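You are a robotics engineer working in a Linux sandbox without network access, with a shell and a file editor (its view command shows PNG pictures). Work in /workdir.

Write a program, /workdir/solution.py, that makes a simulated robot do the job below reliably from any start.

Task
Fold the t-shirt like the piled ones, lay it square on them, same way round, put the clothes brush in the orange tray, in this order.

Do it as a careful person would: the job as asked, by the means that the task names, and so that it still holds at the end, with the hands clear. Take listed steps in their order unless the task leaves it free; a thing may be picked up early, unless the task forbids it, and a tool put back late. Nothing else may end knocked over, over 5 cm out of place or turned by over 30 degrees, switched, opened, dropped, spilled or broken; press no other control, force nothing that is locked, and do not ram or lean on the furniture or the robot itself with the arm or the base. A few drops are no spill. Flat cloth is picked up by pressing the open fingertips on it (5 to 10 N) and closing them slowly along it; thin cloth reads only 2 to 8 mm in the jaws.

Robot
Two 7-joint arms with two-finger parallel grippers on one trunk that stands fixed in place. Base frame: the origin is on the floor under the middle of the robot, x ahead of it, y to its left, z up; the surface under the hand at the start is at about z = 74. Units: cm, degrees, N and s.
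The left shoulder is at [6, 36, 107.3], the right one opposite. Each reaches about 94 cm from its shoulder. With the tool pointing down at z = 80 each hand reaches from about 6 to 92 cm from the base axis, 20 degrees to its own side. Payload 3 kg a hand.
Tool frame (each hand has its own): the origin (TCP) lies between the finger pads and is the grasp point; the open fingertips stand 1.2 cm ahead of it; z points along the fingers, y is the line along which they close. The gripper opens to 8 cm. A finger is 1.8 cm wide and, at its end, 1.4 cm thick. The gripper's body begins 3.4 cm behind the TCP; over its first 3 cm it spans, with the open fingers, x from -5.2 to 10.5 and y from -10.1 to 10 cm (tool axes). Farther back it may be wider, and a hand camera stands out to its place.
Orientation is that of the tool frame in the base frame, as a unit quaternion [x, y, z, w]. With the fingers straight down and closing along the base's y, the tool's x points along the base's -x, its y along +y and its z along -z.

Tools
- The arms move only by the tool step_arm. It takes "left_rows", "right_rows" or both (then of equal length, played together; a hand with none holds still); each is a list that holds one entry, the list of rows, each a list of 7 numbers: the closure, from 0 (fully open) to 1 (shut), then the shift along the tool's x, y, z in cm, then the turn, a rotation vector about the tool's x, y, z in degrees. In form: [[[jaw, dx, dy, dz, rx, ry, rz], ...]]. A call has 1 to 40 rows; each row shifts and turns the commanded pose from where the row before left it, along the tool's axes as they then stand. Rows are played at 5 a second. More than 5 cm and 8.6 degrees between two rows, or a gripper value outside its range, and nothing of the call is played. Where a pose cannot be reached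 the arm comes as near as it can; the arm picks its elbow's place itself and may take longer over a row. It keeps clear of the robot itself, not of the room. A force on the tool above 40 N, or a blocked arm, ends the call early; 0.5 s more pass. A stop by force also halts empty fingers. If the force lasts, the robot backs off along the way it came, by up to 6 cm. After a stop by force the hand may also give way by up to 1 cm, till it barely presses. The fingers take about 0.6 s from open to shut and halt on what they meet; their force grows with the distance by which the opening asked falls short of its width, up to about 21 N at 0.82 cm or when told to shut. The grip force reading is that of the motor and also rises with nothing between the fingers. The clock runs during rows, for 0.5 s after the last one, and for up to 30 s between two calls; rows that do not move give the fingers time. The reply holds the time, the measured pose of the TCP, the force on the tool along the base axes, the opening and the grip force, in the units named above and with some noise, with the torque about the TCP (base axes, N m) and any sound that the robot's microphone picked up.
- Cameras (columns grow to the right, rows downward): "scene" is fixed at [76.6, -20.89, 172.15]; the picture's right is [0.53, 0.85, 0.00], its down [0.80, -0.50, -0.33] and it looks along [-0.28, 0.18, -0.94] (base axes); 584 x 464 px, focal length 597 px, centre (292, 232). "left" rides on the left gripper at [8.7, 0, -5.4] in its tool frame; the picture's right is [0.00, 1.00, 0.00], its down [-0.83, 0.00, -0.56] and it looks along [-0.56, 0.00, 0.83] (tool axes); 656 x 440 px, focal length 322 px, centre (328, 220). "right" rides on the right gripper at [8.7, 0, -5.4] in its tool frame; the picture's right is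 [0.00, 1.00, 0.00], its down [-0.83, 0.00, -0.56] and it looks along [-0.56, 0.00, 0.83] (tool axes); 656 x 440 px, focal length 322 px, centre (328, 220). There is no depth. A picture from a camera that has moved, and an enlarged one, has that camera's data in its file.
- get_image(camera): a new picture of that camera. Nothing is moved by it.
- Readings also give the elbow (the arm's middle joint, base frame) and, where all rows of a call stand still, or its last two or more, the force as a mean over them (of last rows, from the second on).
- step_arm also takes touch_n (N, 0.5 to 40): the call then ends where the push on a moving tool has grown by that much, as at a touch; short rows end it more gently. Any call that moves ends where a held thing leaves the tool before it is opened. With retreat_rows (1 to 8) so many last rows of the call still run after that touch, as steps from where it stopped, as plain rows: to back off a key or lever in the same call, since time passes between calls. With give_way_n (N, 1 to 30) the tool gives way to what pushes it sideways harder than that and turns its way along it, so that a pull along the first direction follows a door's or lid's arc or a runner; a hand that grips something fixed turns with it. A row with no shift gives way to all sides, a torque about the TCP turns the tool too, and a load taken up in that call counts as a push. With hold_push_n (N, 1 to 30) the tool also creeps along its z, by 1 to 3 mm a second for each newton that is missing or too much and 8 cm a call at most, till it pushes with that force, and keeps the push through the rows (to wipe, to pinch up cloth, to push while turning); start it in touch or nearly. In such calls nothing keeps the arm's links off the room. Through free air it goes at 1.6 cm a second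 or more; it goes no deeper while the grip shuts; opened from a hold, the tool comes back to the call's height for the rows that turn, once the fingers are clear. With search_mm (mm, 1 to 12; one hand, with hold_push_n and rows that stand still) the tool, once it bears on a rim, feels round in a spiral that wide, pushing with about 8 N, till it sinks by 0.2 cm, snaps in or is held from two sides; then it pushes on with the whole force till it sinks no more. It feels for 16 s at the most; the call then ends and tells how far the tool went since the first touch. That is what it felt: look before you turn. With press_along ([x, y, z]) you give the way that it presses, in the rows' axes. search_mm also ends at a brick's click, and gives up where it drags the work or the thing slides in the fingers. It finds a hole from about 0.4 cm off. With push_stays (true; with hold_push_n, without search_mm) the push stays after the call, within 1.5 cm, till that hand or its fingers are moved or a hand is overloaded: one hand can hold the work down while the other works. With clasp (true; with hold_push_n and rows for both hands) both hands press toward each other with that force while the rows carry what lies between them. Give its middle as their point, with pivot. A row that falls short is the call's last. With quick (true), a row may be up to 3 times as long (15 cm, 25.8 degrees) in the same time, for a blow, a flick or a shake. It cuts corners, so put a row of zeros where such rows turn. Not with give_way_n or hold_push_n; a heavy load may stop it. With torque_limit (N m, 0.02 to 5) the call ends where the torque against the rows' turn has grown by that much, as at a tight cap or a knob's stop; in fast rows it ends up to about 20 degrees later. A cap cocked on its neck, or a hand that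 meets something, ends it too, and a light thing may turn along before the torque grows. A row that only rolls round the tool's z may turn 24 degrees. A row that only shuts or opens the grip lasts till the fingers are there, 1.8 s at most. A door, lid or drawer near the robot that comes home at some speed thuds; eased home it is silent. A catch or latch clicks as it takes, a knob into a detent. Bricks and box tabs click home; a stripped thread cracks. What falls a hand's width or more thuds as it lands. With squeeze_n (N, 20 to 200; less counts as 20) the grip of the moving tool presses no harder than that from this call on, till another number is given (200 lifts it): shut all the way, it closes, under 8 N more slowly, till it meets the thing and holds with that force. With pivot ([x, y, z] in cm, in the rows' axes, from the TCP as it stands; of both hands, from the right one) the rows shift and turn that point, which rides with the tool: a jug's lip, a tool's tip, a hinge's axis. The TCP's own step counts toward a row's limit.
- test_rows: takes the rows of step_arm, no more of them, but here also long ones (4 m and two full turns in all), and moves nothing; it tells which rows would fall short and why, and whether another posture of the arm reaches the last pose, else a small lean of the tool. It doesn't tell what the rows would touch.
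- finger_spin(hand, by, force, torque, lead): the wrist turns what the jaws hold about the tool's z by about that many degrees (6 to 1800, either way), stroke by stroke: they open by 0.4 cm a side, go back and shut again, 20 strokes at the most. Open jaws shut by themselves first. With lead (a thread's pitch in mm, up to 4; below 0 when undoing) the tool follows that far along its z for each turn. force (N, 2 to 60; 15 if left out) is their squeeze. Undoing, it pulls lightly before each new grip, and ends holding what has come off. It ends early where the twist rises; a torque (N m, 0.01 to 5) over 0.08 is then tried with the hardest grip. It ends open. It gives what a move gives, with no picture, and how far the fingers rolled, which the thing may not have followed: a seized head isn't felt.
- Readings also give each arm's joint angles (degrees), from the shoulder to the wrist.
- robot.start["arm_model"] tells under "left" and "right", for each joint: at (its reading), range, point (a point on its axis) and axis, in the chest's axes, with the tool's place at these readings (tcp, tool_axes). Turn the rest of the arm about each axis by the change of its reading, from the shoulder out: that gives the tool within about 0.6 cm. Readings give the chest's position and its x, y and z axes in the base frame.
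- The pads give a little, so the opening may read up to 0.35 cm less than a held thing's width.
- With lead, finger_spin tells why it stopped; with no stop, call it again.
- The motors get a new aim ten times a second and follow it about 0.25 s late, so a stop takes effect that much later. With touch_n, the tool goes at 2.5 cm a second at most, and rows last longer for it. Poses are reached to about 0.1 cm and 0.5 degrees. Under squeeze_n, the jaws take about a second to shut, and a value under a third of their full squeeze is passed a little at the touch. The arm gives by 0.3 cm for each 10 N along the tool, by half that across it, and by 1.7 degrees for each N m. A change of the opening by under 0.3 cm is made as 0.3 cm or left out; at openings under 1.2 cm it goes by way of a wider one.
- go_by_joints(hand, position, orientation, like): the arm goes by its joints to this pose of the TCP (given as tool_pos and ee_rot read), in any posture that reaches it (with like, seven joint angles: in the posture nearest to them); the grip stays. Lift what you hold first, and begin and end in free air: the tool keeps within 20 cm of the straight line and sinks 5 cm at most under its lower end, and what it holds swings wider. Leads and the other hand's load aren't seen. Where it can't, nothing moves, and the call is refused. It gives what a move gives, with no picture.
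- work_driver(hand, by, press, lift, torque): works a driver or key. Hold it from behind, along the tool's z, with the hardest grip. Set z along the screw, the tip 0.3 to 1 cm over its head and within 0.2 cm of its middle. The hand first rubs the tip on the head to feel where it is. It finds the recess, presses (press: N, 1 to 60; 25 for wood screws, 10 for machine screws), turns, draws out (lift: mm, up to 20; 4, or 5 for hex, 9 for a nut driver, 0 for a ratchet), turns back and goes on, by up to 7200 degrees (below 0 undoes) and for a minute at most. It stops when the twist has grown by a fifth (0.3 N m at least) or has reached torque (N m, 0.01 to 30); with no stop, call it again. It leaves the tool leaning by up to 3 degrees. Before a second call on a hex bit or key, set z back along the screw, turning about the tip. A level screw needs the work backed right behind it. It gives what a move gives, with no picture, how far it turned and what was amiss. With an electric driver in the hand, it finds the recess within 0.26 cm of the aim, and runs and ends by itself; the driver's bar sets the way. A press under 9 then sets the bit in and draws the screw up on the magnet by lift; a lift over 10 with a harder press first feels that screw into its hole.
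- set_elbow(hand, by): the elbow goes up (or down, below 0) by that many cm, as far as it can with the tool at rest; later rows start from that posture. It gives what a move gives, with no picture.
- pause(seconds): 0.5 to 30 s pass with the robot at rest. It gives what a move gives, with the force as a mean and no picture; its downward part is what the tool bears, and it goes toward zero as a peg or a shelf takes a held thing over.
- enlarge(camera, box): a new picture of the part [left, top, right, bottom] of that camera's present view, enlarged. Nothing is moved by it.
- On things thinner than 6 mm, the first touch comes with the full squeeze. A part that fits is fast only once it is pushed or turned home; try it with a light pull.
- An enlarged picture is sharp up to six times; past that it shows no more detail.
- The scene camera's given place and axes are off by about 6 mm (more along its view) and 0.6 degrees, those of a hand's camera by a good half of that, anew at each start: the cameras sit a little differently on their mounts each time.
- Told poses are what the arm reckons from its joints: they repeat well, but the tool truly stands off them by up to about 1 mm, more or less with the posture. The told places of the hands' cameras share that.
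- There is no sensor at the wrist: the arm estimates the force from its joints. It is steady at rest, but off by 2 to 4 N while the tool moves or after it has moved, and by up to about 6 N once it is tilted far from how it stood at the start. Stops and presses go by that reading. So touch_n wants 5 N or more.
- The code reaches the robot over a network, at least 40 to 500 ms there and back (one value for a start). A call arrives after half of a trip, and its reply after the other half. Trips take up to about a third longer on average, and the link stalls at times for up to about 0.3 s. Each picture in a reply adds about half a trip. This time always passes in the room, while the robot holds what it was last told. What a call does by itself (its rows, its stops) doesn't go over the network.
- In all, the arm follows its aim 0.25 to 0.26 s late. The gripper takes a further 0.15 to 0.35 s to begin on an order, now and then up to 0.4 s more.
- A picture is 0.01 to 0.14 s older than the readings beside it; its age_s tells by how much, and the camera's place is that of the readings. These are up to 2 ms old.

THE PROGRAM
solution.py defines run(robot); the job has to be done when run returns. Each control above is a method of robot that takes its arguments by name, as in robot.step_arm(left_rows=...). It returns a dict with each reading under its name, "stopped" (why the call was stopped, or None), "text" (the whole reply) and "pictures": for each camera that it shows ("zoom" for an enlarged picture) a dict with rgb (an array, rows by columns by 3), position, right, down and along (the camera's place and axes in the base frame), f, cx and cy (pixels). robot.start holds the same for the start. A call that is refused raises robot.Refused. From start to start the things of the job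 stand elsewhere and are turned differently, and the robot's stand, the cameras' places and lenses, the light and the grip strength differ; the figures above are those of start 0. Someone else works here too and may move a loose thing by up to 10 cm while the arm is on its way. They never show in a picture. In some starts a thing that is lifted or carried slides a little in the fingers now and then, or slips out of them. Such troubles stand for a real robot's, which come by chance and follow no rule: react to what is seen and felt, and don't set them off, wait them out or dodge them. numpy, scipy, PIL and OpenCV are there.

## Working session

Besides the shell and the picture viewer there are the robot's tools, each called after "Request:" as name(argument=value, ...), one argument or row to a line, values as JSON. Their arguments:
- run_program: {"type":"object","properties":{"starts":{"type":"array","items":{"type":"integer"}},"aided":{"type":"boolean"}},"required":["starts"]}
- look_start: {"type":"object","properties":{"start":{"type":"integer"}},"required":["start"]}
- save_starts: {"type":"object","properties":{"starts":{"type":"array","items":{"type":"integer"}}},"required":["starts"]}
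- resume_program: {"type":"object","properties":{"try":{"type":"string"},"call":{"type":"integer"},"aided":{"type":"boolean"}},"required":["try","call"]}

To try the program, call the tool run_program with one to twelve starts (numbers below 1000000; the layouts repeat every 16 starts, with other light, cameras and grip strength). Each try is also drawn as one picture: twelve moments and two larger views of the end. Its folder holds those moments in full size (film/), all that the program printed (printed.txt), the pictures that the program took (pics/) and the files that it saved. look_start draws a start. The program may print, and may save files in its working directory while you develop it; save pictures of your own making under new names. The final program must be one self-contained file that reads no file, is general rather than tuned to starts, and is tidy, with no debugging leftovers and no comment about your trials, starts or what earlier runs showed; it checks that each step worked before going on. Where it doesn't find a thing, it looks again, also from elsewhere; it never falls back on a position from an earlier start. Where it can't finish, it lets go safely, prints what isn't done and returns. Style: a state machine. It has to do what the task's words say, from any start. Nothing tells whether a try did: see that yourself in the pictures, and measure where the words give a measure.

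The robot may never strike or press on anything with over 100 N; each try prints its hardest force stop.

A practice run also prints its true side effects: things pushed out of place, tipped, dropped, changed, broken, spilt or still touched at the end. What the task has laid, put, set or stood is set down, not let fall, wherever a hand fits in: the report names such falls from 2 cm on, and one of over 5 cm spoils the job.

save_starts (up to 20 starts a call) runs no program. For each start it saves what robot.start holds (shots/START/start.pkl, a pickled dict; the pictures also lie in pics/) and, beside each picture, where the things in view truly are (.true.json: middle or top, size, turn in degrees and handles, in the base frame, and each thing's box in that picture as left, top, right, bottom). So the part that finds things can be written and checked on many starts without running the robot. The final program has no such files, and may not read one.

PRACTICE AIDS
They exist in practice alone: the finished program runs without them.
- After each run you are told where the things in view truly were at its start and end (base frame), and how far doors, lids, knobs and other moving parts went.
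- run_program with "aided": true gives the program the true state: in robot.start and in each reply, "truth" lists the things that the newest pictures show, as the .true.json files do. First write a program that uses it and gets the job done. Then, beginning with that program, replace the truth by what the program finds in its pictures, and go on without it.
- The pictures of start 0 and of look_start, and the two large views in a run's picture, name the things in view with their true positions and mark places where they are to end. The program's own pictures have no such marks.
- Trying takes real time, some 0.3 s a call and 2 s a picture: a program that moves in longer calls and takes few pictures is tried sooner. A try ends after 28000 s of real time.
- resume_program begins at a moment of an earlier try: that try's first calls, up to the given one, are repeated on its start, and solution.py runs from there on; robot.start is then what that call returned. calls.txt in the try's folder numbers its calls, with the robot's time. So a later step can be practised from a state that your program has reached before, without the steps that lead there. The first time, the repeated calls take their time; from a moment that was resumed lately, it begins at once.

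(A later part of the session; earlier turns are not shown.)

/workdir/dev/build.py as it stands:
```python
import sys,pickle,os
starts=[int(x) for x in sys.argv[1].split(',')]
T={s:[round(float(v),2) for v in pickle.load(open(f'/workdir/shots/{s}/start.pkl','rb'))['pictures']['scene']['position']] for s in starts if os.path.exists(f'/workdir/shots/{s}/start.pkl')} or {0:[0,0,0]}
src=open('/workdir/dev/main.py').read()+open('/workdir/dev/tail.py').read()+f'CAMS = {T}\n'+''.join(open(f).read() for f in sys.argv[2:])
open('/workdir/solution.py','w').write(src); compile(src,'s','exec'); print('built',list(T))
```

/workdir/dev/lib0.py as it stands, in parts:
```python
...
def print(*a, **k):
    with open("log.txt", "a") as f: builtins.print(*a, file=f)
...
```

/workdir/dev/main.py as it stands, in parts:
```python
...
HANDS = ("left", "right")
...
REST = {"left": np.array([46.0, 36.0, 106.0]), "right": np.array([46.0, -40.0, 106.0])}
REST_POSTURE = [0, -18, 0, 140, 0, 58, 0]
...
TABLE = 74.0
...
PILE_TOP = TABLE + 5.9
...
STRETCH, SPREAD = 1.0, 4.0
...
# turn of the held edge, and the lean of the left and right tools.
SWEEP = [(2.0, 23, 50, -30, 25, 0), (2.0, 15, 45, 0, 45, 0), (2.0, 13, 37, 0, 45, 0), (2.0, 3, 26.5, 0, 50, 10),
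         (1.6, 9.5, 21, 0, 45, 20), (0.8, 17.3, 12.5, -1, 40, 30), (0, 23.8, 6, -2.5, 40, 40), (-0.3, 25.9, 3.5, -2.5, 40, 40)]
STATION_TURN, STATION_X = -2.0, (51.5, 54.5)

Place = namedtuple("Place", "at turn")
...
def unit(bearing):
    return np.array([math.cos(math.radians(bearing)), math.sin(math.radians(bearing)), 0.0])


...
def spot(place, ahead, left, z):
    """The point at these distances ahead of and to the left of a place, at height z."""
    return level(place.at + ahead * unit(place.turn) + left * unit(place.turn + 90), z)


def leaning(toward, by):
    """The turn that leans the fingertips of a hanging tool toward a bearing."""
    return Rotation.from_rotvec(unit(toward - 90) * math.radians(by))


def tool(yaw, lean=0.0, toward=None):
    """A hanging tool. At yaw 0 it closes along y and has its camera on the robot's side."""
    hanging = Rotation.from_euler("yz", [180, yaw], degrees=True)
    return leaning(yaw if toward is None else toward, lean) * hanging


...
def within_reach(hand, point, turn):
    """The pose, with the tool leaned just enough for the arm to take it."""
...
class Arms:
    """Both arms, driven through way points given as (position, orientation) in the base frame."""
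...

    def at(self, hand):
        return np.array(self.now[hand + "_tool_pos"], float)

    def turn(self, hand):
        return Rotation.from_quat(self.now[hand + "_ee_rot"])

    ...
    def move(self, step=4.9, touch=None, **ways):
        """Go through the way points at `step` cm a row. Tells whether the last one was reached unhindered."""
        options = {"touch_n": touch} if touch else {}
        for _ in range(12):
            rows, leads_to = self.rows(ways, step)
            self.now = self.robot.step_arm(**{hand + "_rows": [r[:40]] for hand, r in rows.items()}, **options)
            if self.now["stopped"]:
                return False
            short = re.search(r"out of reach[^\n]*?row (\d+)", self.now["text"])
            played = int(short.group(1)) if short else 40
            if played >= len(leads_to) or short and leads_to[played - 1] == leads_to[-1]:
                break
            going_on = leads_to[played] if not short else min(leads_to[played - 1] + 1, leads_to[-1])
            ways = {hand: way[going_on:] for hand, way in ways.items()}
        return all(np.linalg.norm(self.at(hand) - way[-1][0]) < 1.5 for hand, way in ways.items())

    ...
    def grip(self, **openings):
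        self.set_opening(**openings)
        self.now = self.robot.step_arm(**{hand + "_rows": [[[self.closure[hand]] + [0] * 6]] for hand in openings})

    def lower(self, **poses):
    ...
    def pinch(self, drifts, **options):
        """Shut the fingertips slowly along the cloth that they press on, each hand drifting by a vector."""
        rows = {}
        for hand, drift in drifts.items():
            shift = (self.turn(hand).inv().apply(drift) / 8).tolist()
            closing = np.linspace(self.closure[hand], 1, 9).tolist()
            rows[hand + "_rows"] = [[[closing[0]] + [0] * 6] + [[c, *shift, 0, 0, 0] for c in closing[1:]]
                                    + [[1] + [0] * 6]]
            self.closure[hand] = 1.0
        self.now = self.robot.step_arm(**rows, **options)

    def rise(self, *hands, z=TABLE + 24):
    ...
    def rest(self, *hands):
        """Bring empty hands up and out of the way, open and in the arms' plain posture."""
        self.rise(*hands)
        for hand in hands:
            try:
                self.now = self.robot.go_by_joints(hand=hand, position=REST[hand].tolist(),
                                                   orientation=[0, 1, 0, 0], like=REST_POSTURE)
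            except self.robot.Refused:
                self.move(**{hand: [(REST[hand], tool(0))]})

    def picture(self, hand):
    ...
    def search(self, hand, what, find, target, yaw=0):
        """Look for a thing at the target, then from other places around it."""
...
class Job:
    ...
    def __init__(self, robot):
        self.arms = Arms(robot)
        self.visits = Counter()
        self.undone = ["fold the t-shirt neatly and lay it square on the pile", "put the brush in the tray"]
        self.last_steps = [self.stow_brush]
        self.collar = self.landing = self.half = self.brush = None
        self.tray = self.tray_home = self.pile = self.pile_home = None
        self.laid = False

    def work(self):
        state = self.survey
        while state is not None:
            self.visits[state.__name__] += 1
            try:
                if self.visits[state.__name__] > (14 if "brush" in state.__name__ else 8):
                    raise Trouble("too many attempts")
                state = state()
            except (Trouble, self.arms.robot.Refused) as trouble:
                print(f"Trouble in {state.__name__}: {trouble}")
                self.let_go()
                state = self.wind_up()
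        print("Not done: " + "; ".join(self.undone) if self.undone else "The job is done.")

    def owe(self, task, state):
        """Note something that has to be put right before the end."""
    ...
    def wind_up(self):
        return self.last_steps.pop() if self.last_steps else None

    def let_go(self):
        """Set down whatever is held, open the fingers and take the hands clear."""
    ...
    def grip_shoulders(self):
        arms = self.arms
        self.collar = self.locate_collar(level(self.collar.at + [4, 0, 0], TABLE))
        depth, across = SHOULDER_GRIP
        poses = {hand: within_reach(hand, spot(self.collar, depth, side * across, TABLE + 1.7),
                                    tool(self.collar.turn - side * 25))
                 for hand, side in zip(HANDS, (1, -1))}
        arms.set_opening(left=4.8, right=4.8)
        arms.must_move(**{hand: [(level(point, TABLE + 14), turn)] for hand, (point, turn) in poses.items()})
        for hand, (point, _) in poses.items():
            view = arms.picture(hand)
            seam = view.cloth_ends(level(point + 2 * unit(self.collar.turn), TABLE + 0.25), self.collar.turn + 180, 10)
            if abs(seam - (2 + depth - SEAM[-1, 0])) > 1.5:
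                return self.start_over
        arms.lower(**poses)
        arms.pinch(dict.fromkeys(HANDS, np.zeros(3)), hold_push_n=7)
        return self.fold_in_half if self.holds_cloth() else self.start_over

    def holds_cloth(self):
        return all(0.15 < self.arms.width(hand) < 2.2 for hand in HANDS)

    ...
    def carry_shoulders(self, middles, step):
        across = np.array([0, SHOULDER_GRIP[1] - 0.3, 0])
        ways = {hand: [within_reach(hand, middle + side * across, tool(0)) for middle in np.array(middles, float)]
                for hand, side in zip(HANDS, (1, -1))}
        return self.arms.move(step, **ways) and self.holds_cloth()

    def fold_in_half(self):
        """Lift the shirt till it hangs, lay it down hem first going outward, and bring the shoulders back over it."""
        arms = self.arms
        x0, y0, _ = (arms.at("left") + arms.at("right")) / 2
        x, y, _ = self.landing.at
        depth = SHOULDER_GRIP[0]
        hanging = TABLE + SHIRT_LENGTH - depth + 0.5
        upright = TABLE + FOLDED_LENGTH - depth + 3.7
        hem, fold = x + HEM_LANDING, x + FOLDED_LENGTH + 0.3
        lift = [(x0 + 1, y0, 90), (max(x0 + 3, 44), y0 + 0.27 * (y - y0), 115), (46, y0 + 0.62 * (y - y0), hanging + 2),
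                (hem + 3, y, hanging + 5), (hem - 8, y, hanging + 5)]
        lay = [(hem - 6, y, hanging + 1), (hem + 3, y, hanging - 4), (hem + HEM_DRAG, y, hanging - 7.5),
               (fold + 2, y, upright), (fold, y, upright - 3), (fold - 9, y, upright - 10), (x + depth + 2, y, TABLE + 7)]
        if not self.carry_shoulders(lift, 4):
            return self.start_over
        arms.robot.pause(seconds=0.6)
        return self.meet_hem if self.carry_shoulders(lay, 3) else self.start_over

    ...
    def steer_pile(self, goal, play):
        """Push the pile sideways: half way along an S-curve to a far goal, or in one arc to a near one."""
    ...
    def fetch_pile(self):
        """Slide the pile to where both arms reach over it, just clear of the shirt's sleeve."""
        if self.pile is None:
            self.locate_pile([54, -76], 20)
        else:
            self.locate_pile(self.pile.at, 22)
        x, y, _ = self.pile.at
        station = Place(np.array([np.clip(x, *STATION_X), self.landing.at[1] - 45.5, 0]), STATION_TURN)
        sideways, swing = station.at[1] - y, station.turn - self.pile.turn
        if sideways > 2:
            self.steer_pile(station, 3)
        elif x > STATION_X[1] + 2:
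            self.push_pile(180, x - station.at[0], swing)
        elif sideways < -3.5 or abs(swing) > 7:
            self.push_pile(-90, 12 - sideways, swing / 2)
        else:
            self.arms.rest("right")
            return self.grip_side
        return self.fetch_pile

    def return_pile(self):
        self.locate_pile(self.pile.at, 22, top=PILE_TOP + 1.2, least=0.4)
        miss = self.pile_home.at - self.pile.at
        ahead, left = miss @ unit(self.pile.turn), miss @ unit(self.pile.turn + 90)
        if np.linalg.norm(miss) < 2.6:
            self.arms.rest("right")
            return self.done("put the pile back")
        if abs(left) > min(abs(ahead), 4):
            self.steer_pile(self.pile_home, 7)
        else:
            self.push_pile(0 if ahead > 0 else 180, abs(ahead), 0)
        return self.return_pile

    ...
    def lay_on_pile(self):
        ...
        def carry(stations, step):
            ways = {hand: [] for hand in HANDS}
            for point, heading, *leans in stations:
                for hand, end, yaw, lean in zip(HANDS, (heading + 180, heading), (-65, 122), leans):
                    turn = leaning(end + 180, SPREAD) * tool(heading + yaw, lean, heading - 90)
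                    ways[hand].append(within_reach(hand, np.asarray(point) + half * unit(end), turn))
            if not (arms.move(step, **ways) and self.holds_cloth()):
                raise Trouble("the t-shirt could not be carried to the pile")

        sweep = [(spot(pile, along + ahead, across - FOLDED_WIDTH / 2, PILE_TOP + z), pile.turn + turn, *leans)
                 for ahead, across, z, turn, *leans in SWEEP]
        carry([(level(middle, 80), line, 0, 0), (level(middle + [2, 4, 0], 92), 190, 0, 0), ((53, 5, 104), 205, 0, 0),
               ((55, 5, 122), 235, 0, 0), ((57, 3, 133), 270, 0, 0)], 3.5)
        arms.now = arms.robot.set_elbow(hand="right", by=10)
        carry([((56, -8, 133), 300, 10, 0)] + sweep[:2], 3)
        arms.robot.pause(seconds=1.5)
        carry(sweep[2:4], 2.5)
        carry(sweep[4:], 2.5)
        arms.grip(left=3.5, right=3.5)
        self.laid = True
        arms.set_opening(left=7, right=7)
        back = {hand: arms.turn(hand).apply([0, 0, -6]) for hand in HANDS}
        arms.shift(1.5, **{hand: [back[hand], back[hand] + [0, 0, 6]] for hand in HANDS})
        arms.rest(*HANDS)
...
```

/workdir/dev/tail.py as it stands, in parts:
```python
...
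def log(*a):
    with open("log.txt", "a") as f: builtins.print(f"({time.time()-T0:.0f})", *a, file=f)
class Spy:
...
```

```bash
cd /workdir; python3 - <<'E'
import glob,re
rows=[]
for d in sorted(glob.glob('runs/05[37]_*')+glob.glob('runs/066_*')):
    t0=0;s0=0;st='';out=[]
    for l in open(d+'/log.txt'):
        m=re.match(r'\((\d+)\) (\S+) (\S+) (\S+)',l)
        if not m: continue
        if m[2]=='==': st=m[3]; continue
        if not m[2].isdigit(): continue
        t=int(m[1]); s=float(m[4]); out.append((t-t0,round(s-s0,1),st,m[2])); t0=t;s0=s
    gs=[o for o in out if o[2]=='grip_shoulders'][-1]
    print(d[5:],'total',t0,'pinch',gs[:2],'top',[(o[0],o[1],o[2][:8]) for o in sorted(out)[::-1][:2]])
E
sed -n '36,42p' runs/066_start1/calls.txt | cut -c1-250; nproc; uptime
```

```text
053_start0 total 1698 pinch (144, 8.4) top [(144, 8.4, 'grip_sho'), (139, 6.5, 'return_p')]
053_start1 total 1681 pinch (69, 3.9) top [(131, 6.8, 'fold_in_'), (120, 6.6, 'lay_on_p')]
053_start11 total 1596 pinch (90, 4.4) top [(160, 5.1, 'return_p'), (126, 6.1, 'fold_in_')]
053_start12 total 1796 pinch (63, 3.3) top [(127, 6.2, 'fold_in_'), (121, 8.1, 'fold_in_')]
053_start13 total 1852 pinch (152, 7.4) top [(152, 7.4, 'grip_sho'), (118, 5.8, 'fold_in_')]
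053_start14 total 1704 pinch (92, 5.6) top [(226, 7.4, 'return_p'), (119, 8.0, 'fold_in_')]
053_start2 total 1701 pinch (258, 9.6) top [(258, 9.6, 'grip_sho'), (125, 5.6, 'fold_in_')]
053_start3 total 1661 pinch (230, 14.4) top [(230, 14.4, 'grip_sho'), (185, 8.5, 'return_p')]
053_start4 total 1651 pinch (81, 4.6) top [(128, 5.9, 'fold_in_'), (121, 8.3, 'fold_in_')]
053_start5 total 1631 pinch (161, 9.1) top [(161, 9.1, 'grip_sho'), (115, 6.8, 'lay_on_p')]
053_start7 total 1640 pinch (59, 3.2) top [(182, 8.6, 'return_p'), (121, 8.0, 'fold_in_')]
053_start8 total 1719 pinch (154, 9.0) top [(154, 9.0, 'grip_sho'), (126, 5.8, 'fold_in_')]
057_start0 total 1696 pinch (195, 8.4) top [(195, 8.4, 'grip_sho'), (165, 6.0, 'fold_in_')]
057_start1 total 1764 pinch (202, 7.9) top [(202, 7.9, 'grip_sho'), (195, 6.8, 'fold_in_')]
057_start10 total 1584 pinch (242, 9.5) top [(242, 9.5, 'grip_sho'), (158, 5.6, 'fold_in_')]
057_start13 total 1737 pinch (170, 4.8) top [(170, 4.8, 'grip_sho'), (164, 5.8, 'fold_in_')]
057_start14 total 1812 pinch (192, 8.0) top [(192, 8.0, 'grip_sho'), (174, 5.5, 'fold_in_')]
057_start15 total 1815 pinch (105, 4.0) top [(175, 6.1, 'fold_in_'), (133, 7.8, 'fold_in_')]
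057_start2 total 1725 pinch (242, 9.0) top [(242, 9.0, 'grip_sho'), (147, 5.7, 'fold_in_')]
057_start4 total 1676 pinch (258, 9.1) top [(258, 9.1, 'grip_sho'), (151, 6.0, 'fold_in_')]
057_start6 total 2023 pinch (151, 9.0) top [(361, 12.6, 'grip_sho'), (151, 9.0, 'grip_sho')]
057_start7 total 1722 pinch (98, 4.0) top [(169, 7.7, 'fold_in_'), (165, 5.5, 'fold_in_')]
057_start8 total 1597 pinch (275, 10.1) top [(275, 10.1, 'grip_sho'), (143, 5.8, 'fold_in_')]
057_start9 total 1852 pinch (294, 10.8) top [(294, 10.8, 'grip_sho'), (169, 5.9, 'fold_in_')]
066_start0 total 2112 pinch (340, 8.2) top [(340, 8.2, 'grip_sho'), (317, 18.1, 'lay_on_p')]
066_start1 total 852 pinch (4, 1.5) top [(600, 14.6, 'grip_sho'), (40, 1.4, 'grip_sho')]
066_start11 total 2114 pinch (254, 5.0) top [(267, 6.0, 'fold_in_'), (254, 5.0, 'grip_sho')]
066_start12 total 1962 pinch (202, 4.7) top [(294, 17.7, 'lay_on_p'), (249, 6.3, 'fold_in_')]
066_start13 total 2119 pinch (384, 8.8) top [(384, 8.8, 'grip_sho'), (243, 5.8, 'fold_in_')]
066_start14 total 2027 pinch (341, 8.0) top [(341, 8.0, 'grip_sho'), (284, 17.6, 'lay_on_p')]
066_start15 total 2131 pinch (150, 3.4) top [(319, 18.2, 'lay_on_p'), (303, 6.0, 'fold_in_')]
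066_start2 total 2162 pinch (376, 9.0) top [(376, 9.0, 'grip_sho'), (298, 6.3, 'fold_in_')]
066_start3 total 2134 pinch (273, 6.0) top [(313, 17.7, 'lay_on_p'), (273, 6.0, 'grip_sho')]
066_start5 total 2052 pinch (419, 9.3) top [(419, 9.3, 'grip_sho'), (311, 18.1, 'lay_on_p')]
066_start7 total 2284 pinch (145, 3.2) top [(334, 5.5, 'fold_in_'), (321, 7.6, 'fold_in_')]
066_start9 total 2100 pinch (444, 10.4) top [(444, 10.4, 'grip_sho'), (228, 5.8, 'fold_in_')]
36 53.5 s step_arm
37 54.9 s step_arm
38 69.5 s step_arm
39 71.2 s step_arm
40 73.0 s go_by_joints
41 74.5 s go_by_joints
42 76.5 s step_arm
2
 03:30:23 up 10:54,  0 users,  load average: 0.07, 0.02, 0.01
```

```bash
cd /workdir; for s in 0 2 3 5 7 9 11 12 13 14 15; do sed -n '/== lay_on_pile/,/== [pr]/p' runs/066_start$s/log.txt | grep -E " (step|set_) " | head -3 | tail -2 | sed -E 's/^\([0-9]+\) [0-9]+ [a-z_]+ [0-9.]+ //; s/ F=[^ ]+ w=[^ ]+//g' | paste -sd'|' | sed -E "s/^l:[^ ]+ j=[^ ]+ r:[^ ]+/$s/"; done; sed -n '/== grip_shoulders/,/== fold_in/p' runs/057_start6/log.txt | grep -E "==|75\.[0-9]\]" | cut -c1-190
cat > dev/tr.py <<'E'
def run(robot):
    arms = Arms(Spy(robot)); half = 14.0
    def poses(point, heading, *leans):
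        return {hand: within_reach(hand, np.asarray(point, float) + half * unit(end), leaning(end + 180, SPREAD) * tool(heading + yaw, lean, heading - 90))
                for hand, end, yaw, lean in zip(HANDS, (heading + 180, heading), (-65, 122), leans)}
    P = poses((57, 3, 133), 270, 0, 0)
    for like in ([42, 6, -18, 74, 6, 99, -8], [64, 8, -43, 74, 10, 100, -10]):
        arms.now = robot.go_by_joints(hand="left", position=P["left"][0].tolist(), orientation=P["left"][1].as_quat().tolist(), like=[-5, 0, 23, 82, 4, 97, -136])
        arms.now = robot.go_by_joints(hand="right", position=P["right"][0].tolist(), orientation=P["right"][1].as_quat().tolist(), like=like)
        print(arms.now["left_joint angles"], arms.now["right_joint angles"])
        for st in CAND:
            out = []
            for px, py, pt in ((50.5, -35, -6), (50.5, -37, 3), (56.5, -35, -6), (56.5, -35, 4), (53, -37, -2)):
                pile = Place(np.array([px, py, 0]), pt)
                S = [((56, -8, 133), 300, 10, 0)] + [(spot(pile, -2.9 + a, c - 14.3, PILE_TOP + z), pt + t, *l) for a, c, z, t, *l in st + SWEEP[3:]]
                ways = {h: [poses(*s)[h] for s in S] for h in HANDS}
                rows = {}
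                for h in HANDS:
                    p, q = arms.at(h), arms.turn(h); rows[h + "_rows"] = [[]]
                    for g, r in ways[h]:
                        rows[h + "_rows"][0].append([0, *q.inv().apply(g - p).tolist(), *(q.inv() * r).as_rotvec(degrees=True).tolist()]); p, q = g, r
                t = robot.test_rows(**rows)["text"]
                m = re.findall(r"row (\d+): (\w+ \w+ \w+)[^;]*; short by ([\d.]+) cm", t)
                if not globals().get("shown") and m: print(t[:500]); globals()["shown"] = 1
                out.append(",".join(f"{a}{b[-5:]}{c}" for a, b, c in m) or "ok")
            print(st[1:], out)
E
cat > dev/v.py <<'E'
CAND = [[(2, 23, 50, -30, 25, 0), (2, 15, 45, 0, 45, 0), (2, 13, 37, 0, 45, 0)],
        [(2, 23, 50, -30, 35, 0), (2, 15, 45, 0, 58, 0), (2, 13, 37, 0, 52, 0)],
        [(2, 23, 50, -30, 35, 0), (2, 15, 45, -4, 55, 0), (2, 13, 37, -1, 50, 0)],
        [(2, 23, 50, -30, 35, 0), (2, 15, 43, 0, 55, -8), (2, 13, 37, 0, 50, -4)],
        [(2, 23, 50, -30, 35, 0), (2, 19, 45, 0, 55, 0), (2, 13, 37, 0, 50, 0)],
        [(2, 23, 50, -30, 35, 0), (2, 15, 45, 0, 66, 0), (2, 13, 37, 0, 58, 0)]]
E
python3 dev/build.py 0 dev/tr.py dev/v.py
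```

```text
0 j=[34,7,-10,72,5,100,-8]|l:[41.0,-31.3,125.7] j=[31,21,36,82,7,44,-13] r:[68.6,-33.6,125.7] j=[-10,20,16,65,-5,100,-115]
2 j=[46,7,-24,73,7,99,-9]|l:[40.2,-33.5,124.2] j=[34,22,35,84,8,36,-10] r:[66.9,-34.8,125.1] j=[23,16,-27,72,6,98,-124]
3 j=[40,6,-16,74,6,99,-8]|l:[40.8,-30.6,125.5] j=[29,18,36,86,10,42,-14] r:[68.2,-33.4,125.0] j=[14,18,-16,68,5,99,-124]
5 j=[63,7,-43,74,8,99,-10]|l:[37.9,-32.4,125.0] j=[31,19,37,88,12,38,-16] r:[65.5,-35.8,125.0] j=[38,15,-45,77,10,97,-125]
7 j=[43,7,-20,73,6,99,-8]|l:[42.0,-32.1,124.7] j=[31,22,35,84,12,38,-15] r:[68.0,-34.3,125.1] j=[20,18,-24,68,7,99,-122]
9 j=[59,8,-38,73,8,100,-10]|l:[39.6,-33.3,124.7] j=[33,21,35,85,12,37,-15] r:[66.8,-35.5,124.8] j=[30,17,-38,73,10,97,-124]
11 j=[61,8,-41,74,9,100,-10]|l:[38.2,-33.2,124.3] j=[29,21,40,87,7,35,-10] r:[65.5,-35.4,125.2] j=[35,13,-41,77,8,96,-124]
12 j=[60,7,-40,74,9,99,-10]|l:[38.0,-32.9,125.3] j=[32,21,37,83,9,42,-15] r:[65.3,-37.5,124.9] j=[33,14,-41,77,9,97,-126]
13 j=[56,7,-34,74,8,99,-10]|l:[37.3,-33.7,124.5] j=[33,20,37,87,9,35,-10] r:[64.5,-35.3,124.8] j=[33,11,-37,80,6,95,-123]
14 j=[42,6,-18,74,6,99,-8]|l:[39.8,-31.2,125.7] j=[30,19,37,85,9,42,-13] r:[67.3,-34.1,125.2] j=[16,16,-18,70,5,99,-124]
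15 j=[41,5,-18,75,6,99,-8]|l:[40.2,-30.2,125.7] j=[28,18,38,86,8,43,-13] r:[67.5,-32.8,125.9] j=[-3,17,8,68,-2,100,-116]
(72) == grip_shoulders after call 30
(101) 37 step 52.8 l:[40.0,-13.0,75.8] F=-0.9 w=4.75 j=[36,41,18,114,-24,30,52] r:[44.0,-56.8,75.8] F=7.0 w=4.81 j=[-17,24,-8,147,19,9,-73]
(462) 38 step 65.4 l:[40.2,-13.1,75.5] F=5.5 w=0.4 j=[36,41,18,114,-24,29,52] r:[44.1,-56.8,75.6] F=7.8 w=0.0 j=[-17,24,-8,147,20,9,-73]
(462) == start_over after call 38
(483) 39 step 66.2 l:[40.2,-13.1,75.5] F=5.6 w=0.4 j=[36,41,18,114,-24,29,52] r:[44.1,-56.8,75.6] F=6.7 w=0.0 j=[-17,24,-8,147,20,9,-73]
(530) 40 step 68.1 l:[40.1,-13.1,75.5] F=2.4 w=5.99 j=[36,41,18,114,-25,28,52] r:[44.1,-56.8,75.6] F=5.5 w=6.05 j=[-17,24,-7,147,20,9,-73]
(562) == grip_shoulders after call 43
(607) 50 step 84.0 l:[41.2,-11.4,75.8] F=0.3 w=4.82 j=[36,39,16,115,-23,28,47] r:[43.0,-55.4,75.7] F=1.3 w=4.81 j=[-16,23,-8,149,19,8,-69]
(758) 51 step 93.0 l:[41.2,-11.5,75.5] F=7.1 w=0.58 j=[36,40,16,115,-23,28,46] r:[43.1,-55.4,75.5] F=7.2 w=0.29 j=[-17,23,-6,149,20,8,-70]
(758) == fold_in_half after call 51
built [0]
```

Request:
run_program(
  starts=[0],
  aided=true,
)

```text
start 0: the program ran to its end; ended at 16 s after 64 calls; force stops 0; side effects: none; picture: runs/067_start0/film.png
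truly, at the start (base frame, cm): purple t-shirt middle [63.6, -33.6, 75.1], its own corners (two of the hem, then the upper outer ends) [[61.9, -19.8, 77.4], [93.6, -29.3, 74.2], [54.4, -3.1, 74.1], [64.2, -67.0, 74.1]], the middle of its top edge [42.0, -39.3, 74.2], 53% lying open; clothes brush middle [58.6, 3.2, 75.8], turned 172.0 degrees; crew tray top [77.0, 10.0, 74.4], turned -90.0 degrees; orange tray middle [77.0, 10.0, 75.7], turned -90.0 degrees
truly, at the end (base frame, cm): purple t-shirt middle [63.6, -33.6, 75.1], its own corners (two of the hem, then the upper outer ends) [[61.9, -19.8, 77.4], [93.6, -29.3, 74.2], [54.4, -3.1, 74.1], [64.2, -67.0, 74.1]], the middle of its top edge [42.0, -39.3, 74.2], 53% lying open; clothes brush middle [58.6, 3.2, 75.8], turned 172.0 degrees; crew tray top [77.0, 10.0, 74.4], turned -90.0 degrees
[23.2, 1.0, -4.3, 79.2, 3.8, 98.6, -135.4] [32.1, 5.5, -8.1, 73.6, 4.5, 99.1, -6.9]
left hand would fall short: row 3, 4 (row 3: the arm would meet the other arm; short by 4.0 cm and 9.0 degrees; another posture of the arm reaches the last pose)
[(2, 15, 45, 0, 45, 0), (2, 13, 37, 0, 45, 0)] ['ok', 'ok', 'ok', '3would4.0', 'ok']
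[(2, 15, 45, 0, 58, 0), (2, 13, 37, 0, 52, 0)] ['ok', 'ok', 'ok', '3would2.7', 'ok']
[(2, 15, 45, -4, 55, 0), (2, 13, 37, -1, 50, 0)] ['ok', 'ok', 'ok', '3would1.8', 'ok']
[(2, 15, 43, 0, 55, -8), (2, 13, 37, 0, 50, -4)] ['ok', 'ok', 'ok', '3would1.1', 'ok']
[(2, 19, 45, 0, 55, 0), (2, 13, 37, 0, 50, 0)] ['ok', 'ok', 'ok', '3would0.8', 'ok']
[(2, 15, 45, 0, 66, 0), (2, 13, 37, 0, 58, 0)] ['ok', 'ok', 'ok', '3would1.5', 'ok']
[23.2, 0.9, -4.3, 79.3, 3.8, 98.6, -135.4] [60.7, 7.3, -40.2, 73.1, 8.5, 100.0, -9.5]
[(2, 15, 45, 0, 45, 0), (2, 13, 37, 0, 45, 0)] ['ok', 'ok', '3would2.8', '3would8.2', '3would2.1']
[(2, 15, 45, 0, 58, 0), (2, 13, 37, 0, 52, 0)] ['ok', 'ok', '3would1.2', '3would5.7', 'ok']
[(2, 15, 45, -4, 55, 0), (2, 13, 37, -1, 50, 0)] ['ok', 'ok', 'ok', '3would4.9', 'ok']
[(2, 15, 43, 0, 55, -8), (2, 13, 37, 0, 50, -4)] ['ok', 'ok', 'ok', '3would2.5', 'ok']
[(2, 19, 45, 0, 55, 0), (2, 13, 37, 0, 50, 0)] ['ok', 'ok', '3would0.5', '3would3.1', 'ok']
[(2, 15, 45, 0, 66, 0), (2, 13, 37, 0, 58, 0)] ['ok', 'ok', '3would0.7', '3would4.9', 'ok']
```

```bash
cd /workdir; python3 - <<'E'
import glob,re,numpy as np
for d in sorted(glob.glob('runs/066_*'),key=lambda d:int(d.split('start')[-1])):
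    L=open(d+'/log.txt').read()
    ev=re.findall(r'(push from|pile|final) \[(\S+), (\S+)\] (\S+)(?: \[(\S+), (\S+), (\S+)\])?',L); out=[]
    for a,b in zip(ev,ev[1:]):
        if a[0]!='push from': continue
        x,y,t,tw,dist,sw=map(float,a[1:]); sw=np.clip(sw,-1.4*dist,1.4*dist); h=np.radians(t+tw+sw/2)
        out.append(f"{tw:.0f}:{dist:.0f}/{sw:.0f} e({float(b[1])-x-dist*np.cos(h):.1f},{float(b[2])-y-dist*np.sin(h):.1f},{float(b[3])-t-sw:.1f})")
    print(d[9:],' '.join(out))
E
cd dev; python3 endview.py 66 5 end
```

```text
start0 90:25/-7 e(1.9,1.3,0.3) 90:24/-0 e(-0.3,0.8,2.6) -90:25/-8 e(-0.7,1.8,-1.3) -90:27/17 e(0.9,2.7,2.2)
start1 
start2 90:19/12 e(0.4,0.4,2.0) 90:19/-17 e(-0.9,0.1,1.2) -90:19/15 e(1.1,1.4,5.1) -90:20/-26 e(-0.5,0.9,-0.9)
start3 90:23/17 e(1.5,1.4,1.9) 90:21/-11 e(-0.5,1.1,1.1) -90:23/4 e(0.5,1.1,2.9)
start5 90:18/-12 e(-0.3,-0.1,1.5) 90:18/9 e(0.5,-0.3,1.6) -90:18/-17 e(-1.1,-0.3,0.2)
start7 90:21/29 e(5.2,3.6,1.1) 90:17/-24 e(-1.9,0.8,1.2) 180:6/-5 e(1.0,0.2,-0.2) -90:22/30 e(2.0,3.2,5.7) -90:25/-34 e(-2.2,1.7,1.3) -90:2/-3 e(-0.1,1.6,1.2)
start9 90:19/-5 e(-0.2,-0.3,2.8) 90:19/-15 e(-0.3,-0.2,1.8) -90:19/12 e(-0.1,0.6,1.8) -90:19/-1 e(0.0,0.5,0.6)
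start11 90:21/6 e(0.5,0.0,1.7) 90:21/-9 e(0.1,0.0,1.9) -90:22/3 e(0.2,0.6,2.1) -90:22/-9 e(-0.6,0.7,1.3)
start12 90:25/-10 e(-0.0,-0.4,1.7) 90:26/4 e(0.1,-0.3,1.9) -90:25/-11 e(-0.3,-0.4,1.9)
start13 90:17/-5 e(-0.1,-0.2,2.0) 90:18/13 e(-0.1,-0.3,2.0) -90:17/-18 e(-0.6,0.8,-3.2) -90:18/14 e(1.3,0.0,5.8)
start14 90:20/16 e(0.5,0.7,2.1) 90:19/-14 e(-0.9,0.5,2.1) -90:20/14 e(1.5,0.9,7.2)
start15 90:21/12 e(1.5,1.1,2.1) 90:20/-15 e(-1.1,1.0,2.8) -90:22/8 e(0.0,1.8,0.5)
```

View /workdir/tmp/a.png

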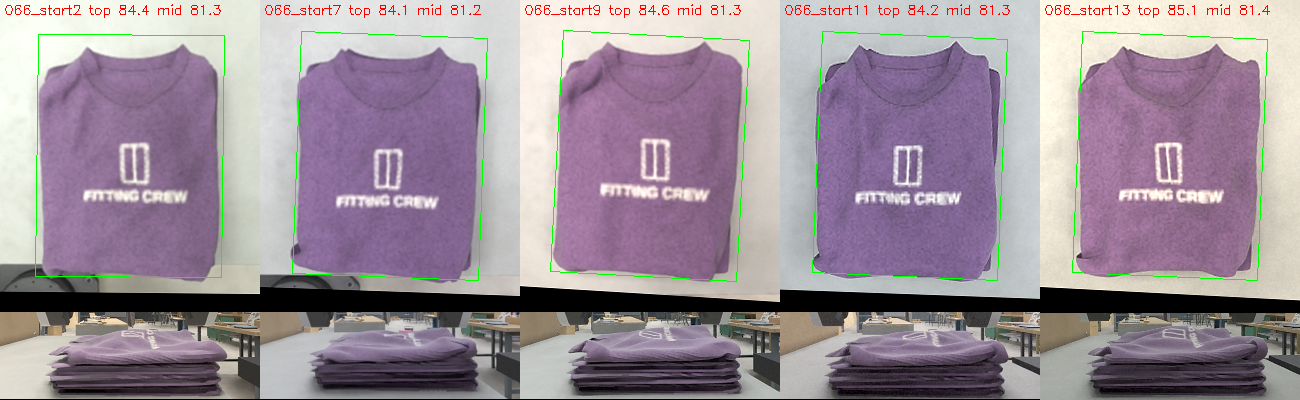

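```bash
cd /workdir; cp dev/main.py dev/main_v6.py; python3 - <<'E'
s=open('dev/main.py').read()
def rep(a,b):
    global s
    assert s.count(a)==1,(s.count(a),a); s=s.replace(a,b)
a=s.index("SWEEP = ["); b=s.index("STATION_TURN, STATION_X")
s=s[:a]+"""SWEEP = [(2.1, 23, 49, -30, 35, 0), (2.1, 15, 43, -1, 57, -8), (2.1, 11.3, 37, 0, 52, -4), (2.1, 1.8, 26.5, 0, 50, 10),
         (1.7, 9, 21, 0, 45, 20), (0.9, 17.3, 12.5, -1, 40, 30), (0.1, 23.9, 6, -2.5, 40, 40), (-0.2, 26, 3.5, -2.5, 40, 40)]
"""+s[b:]
rep("STATION_TURN, STATION_X = -2.0, (51.5, 54.5)","STATION_TURN, STATION_X = -3.5, (51.5, 54.0)")
rep("self.steer_pile(station, 3)","self.steer_pile(station, 2)")
rep("self.steer_pile(self.pile_home, 7)","self.steer_pile(self.pile_home, 4)")
rep("""        arms.now = arms.robot.set_elbow(hand="right", by=10)
""","")
rep("""            if not (arms.move(step, **ways) and self.holds_cloth()):
""","""            arms.move(step, **ways)
            if arms.now["stopped"] or not self.holds_cloth():
""")
rep("arms.robot.pause(seconds=1.5)",'arms.order("pause", seconds=1.5)')
rep("arms.robot.pause(seconds=0.6)",'arms.order("pause", seconds=0.6)')
# orders
rep('''    def at(self, hand):
''','''    def order(self, control, **arguments):
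        """Call a control and keep fresh readings. Tells whether the call went through."""
        try:
            self.now = getattr(self.robot, control)(**arguments)
        except self.robot.Refused:
            self.now = self.robot.pause(seconds=0.5)
            return False
        return True

    def at(self, hand):
''')
a=s.index("            self.now = self.robot.step_arm(**{hand + \"_rows\": [r[:40]]"); b=s.index("            ways = {hand: way[going_on:]")
s=s[:a]+'''            if self.order("step_arm", **{hand + "_rows": [r[:40]] for hand, r in rows.items()}, **options):
                if self.now["stopped"]:
                    return False
                short = re.search(r"out of reach[^\\n]*?row (\\d+)", self.now["text"])
                played = int(short.group(1)) if short else 40
                if played >= len(leads_to) or short and leads_to[played - 1] == leads_to[-1]:
                    break
                going_on = leads_to[played - 1] + 1 if short else leads_to[played]
            else:
                going_on = np.argmin(sum(np.linalg.norm([point - self.at(hand) for point, _ in way], axis=1)
                                         for hand, way in ways.items()))
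'''+s[b:]
rep('''        self.now = self.robot.step_arm(**{hand + "_rows": [[[self.closure[hand]] + [0] * 6]] for hand in openings})
''','''        self.order("step_arm", **{hand + "_rows": [[[self.closure[hand]] + [0] * 6]] for hand in openings})
''')
rep("        self.now = self.robot.step_arm(**rows, **options)\n",'        self.order("step_arm", **rows, **options)\n')
rep('''            try:
                self.now = self.robot.go_by_joints(hand=hand, position=REST[hand].tolist(),
                                                   orientation=[0, 1, 0, 0], like=REST_POSTURE)
            except self.robot.Refused:
''','''            if not self.order("go_by_joints", hand=hand, position=REST[hand].tolist(), orientation=[0, 1, 0, 0],
                              like=REST_POSTURE):
''')
rep("self.visits = Counter()","self.visits, self.troubles = Counter(), Counter()")
rep('''                self.let_go()
                state = self.wind_up()
''','''                self.let_go()
                self.troubles[state.__name__] += 1
                if self.troubles[state.__name__] > 1 or state in (self.fold_in_half, self.meet_hem, self.lay_on_pile):
                    state = self.wind_up()
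''')
rep("side * across, TABLE + 1.7),","side * across, TABLE + 1.25),")
rep("""        arms.pinch(dict.fromkeys(HANDS, np.zeros(3)), hold_push_n=7)
""","""        by_force = {"hold_push_n": 8} if self.visits["start_over"] > 1 else {}
        arms.pinch(dict.fromkeys(HANDS, np.zeros(3)), **by_force)
""")
open('dev/main.py','w').write(s)
E
echo 'STOP_AT = None' > dev/v.py; python3 dev/build.py 0,1,2,3,4,5,6,7,8,9,10,11,12,13,14,15 dev/v.py
```

```text
built [0, 1, 2, 3, 4, 5, 6, 7, 8, 9, 10, 11, 12, 13, 14, 15]
```

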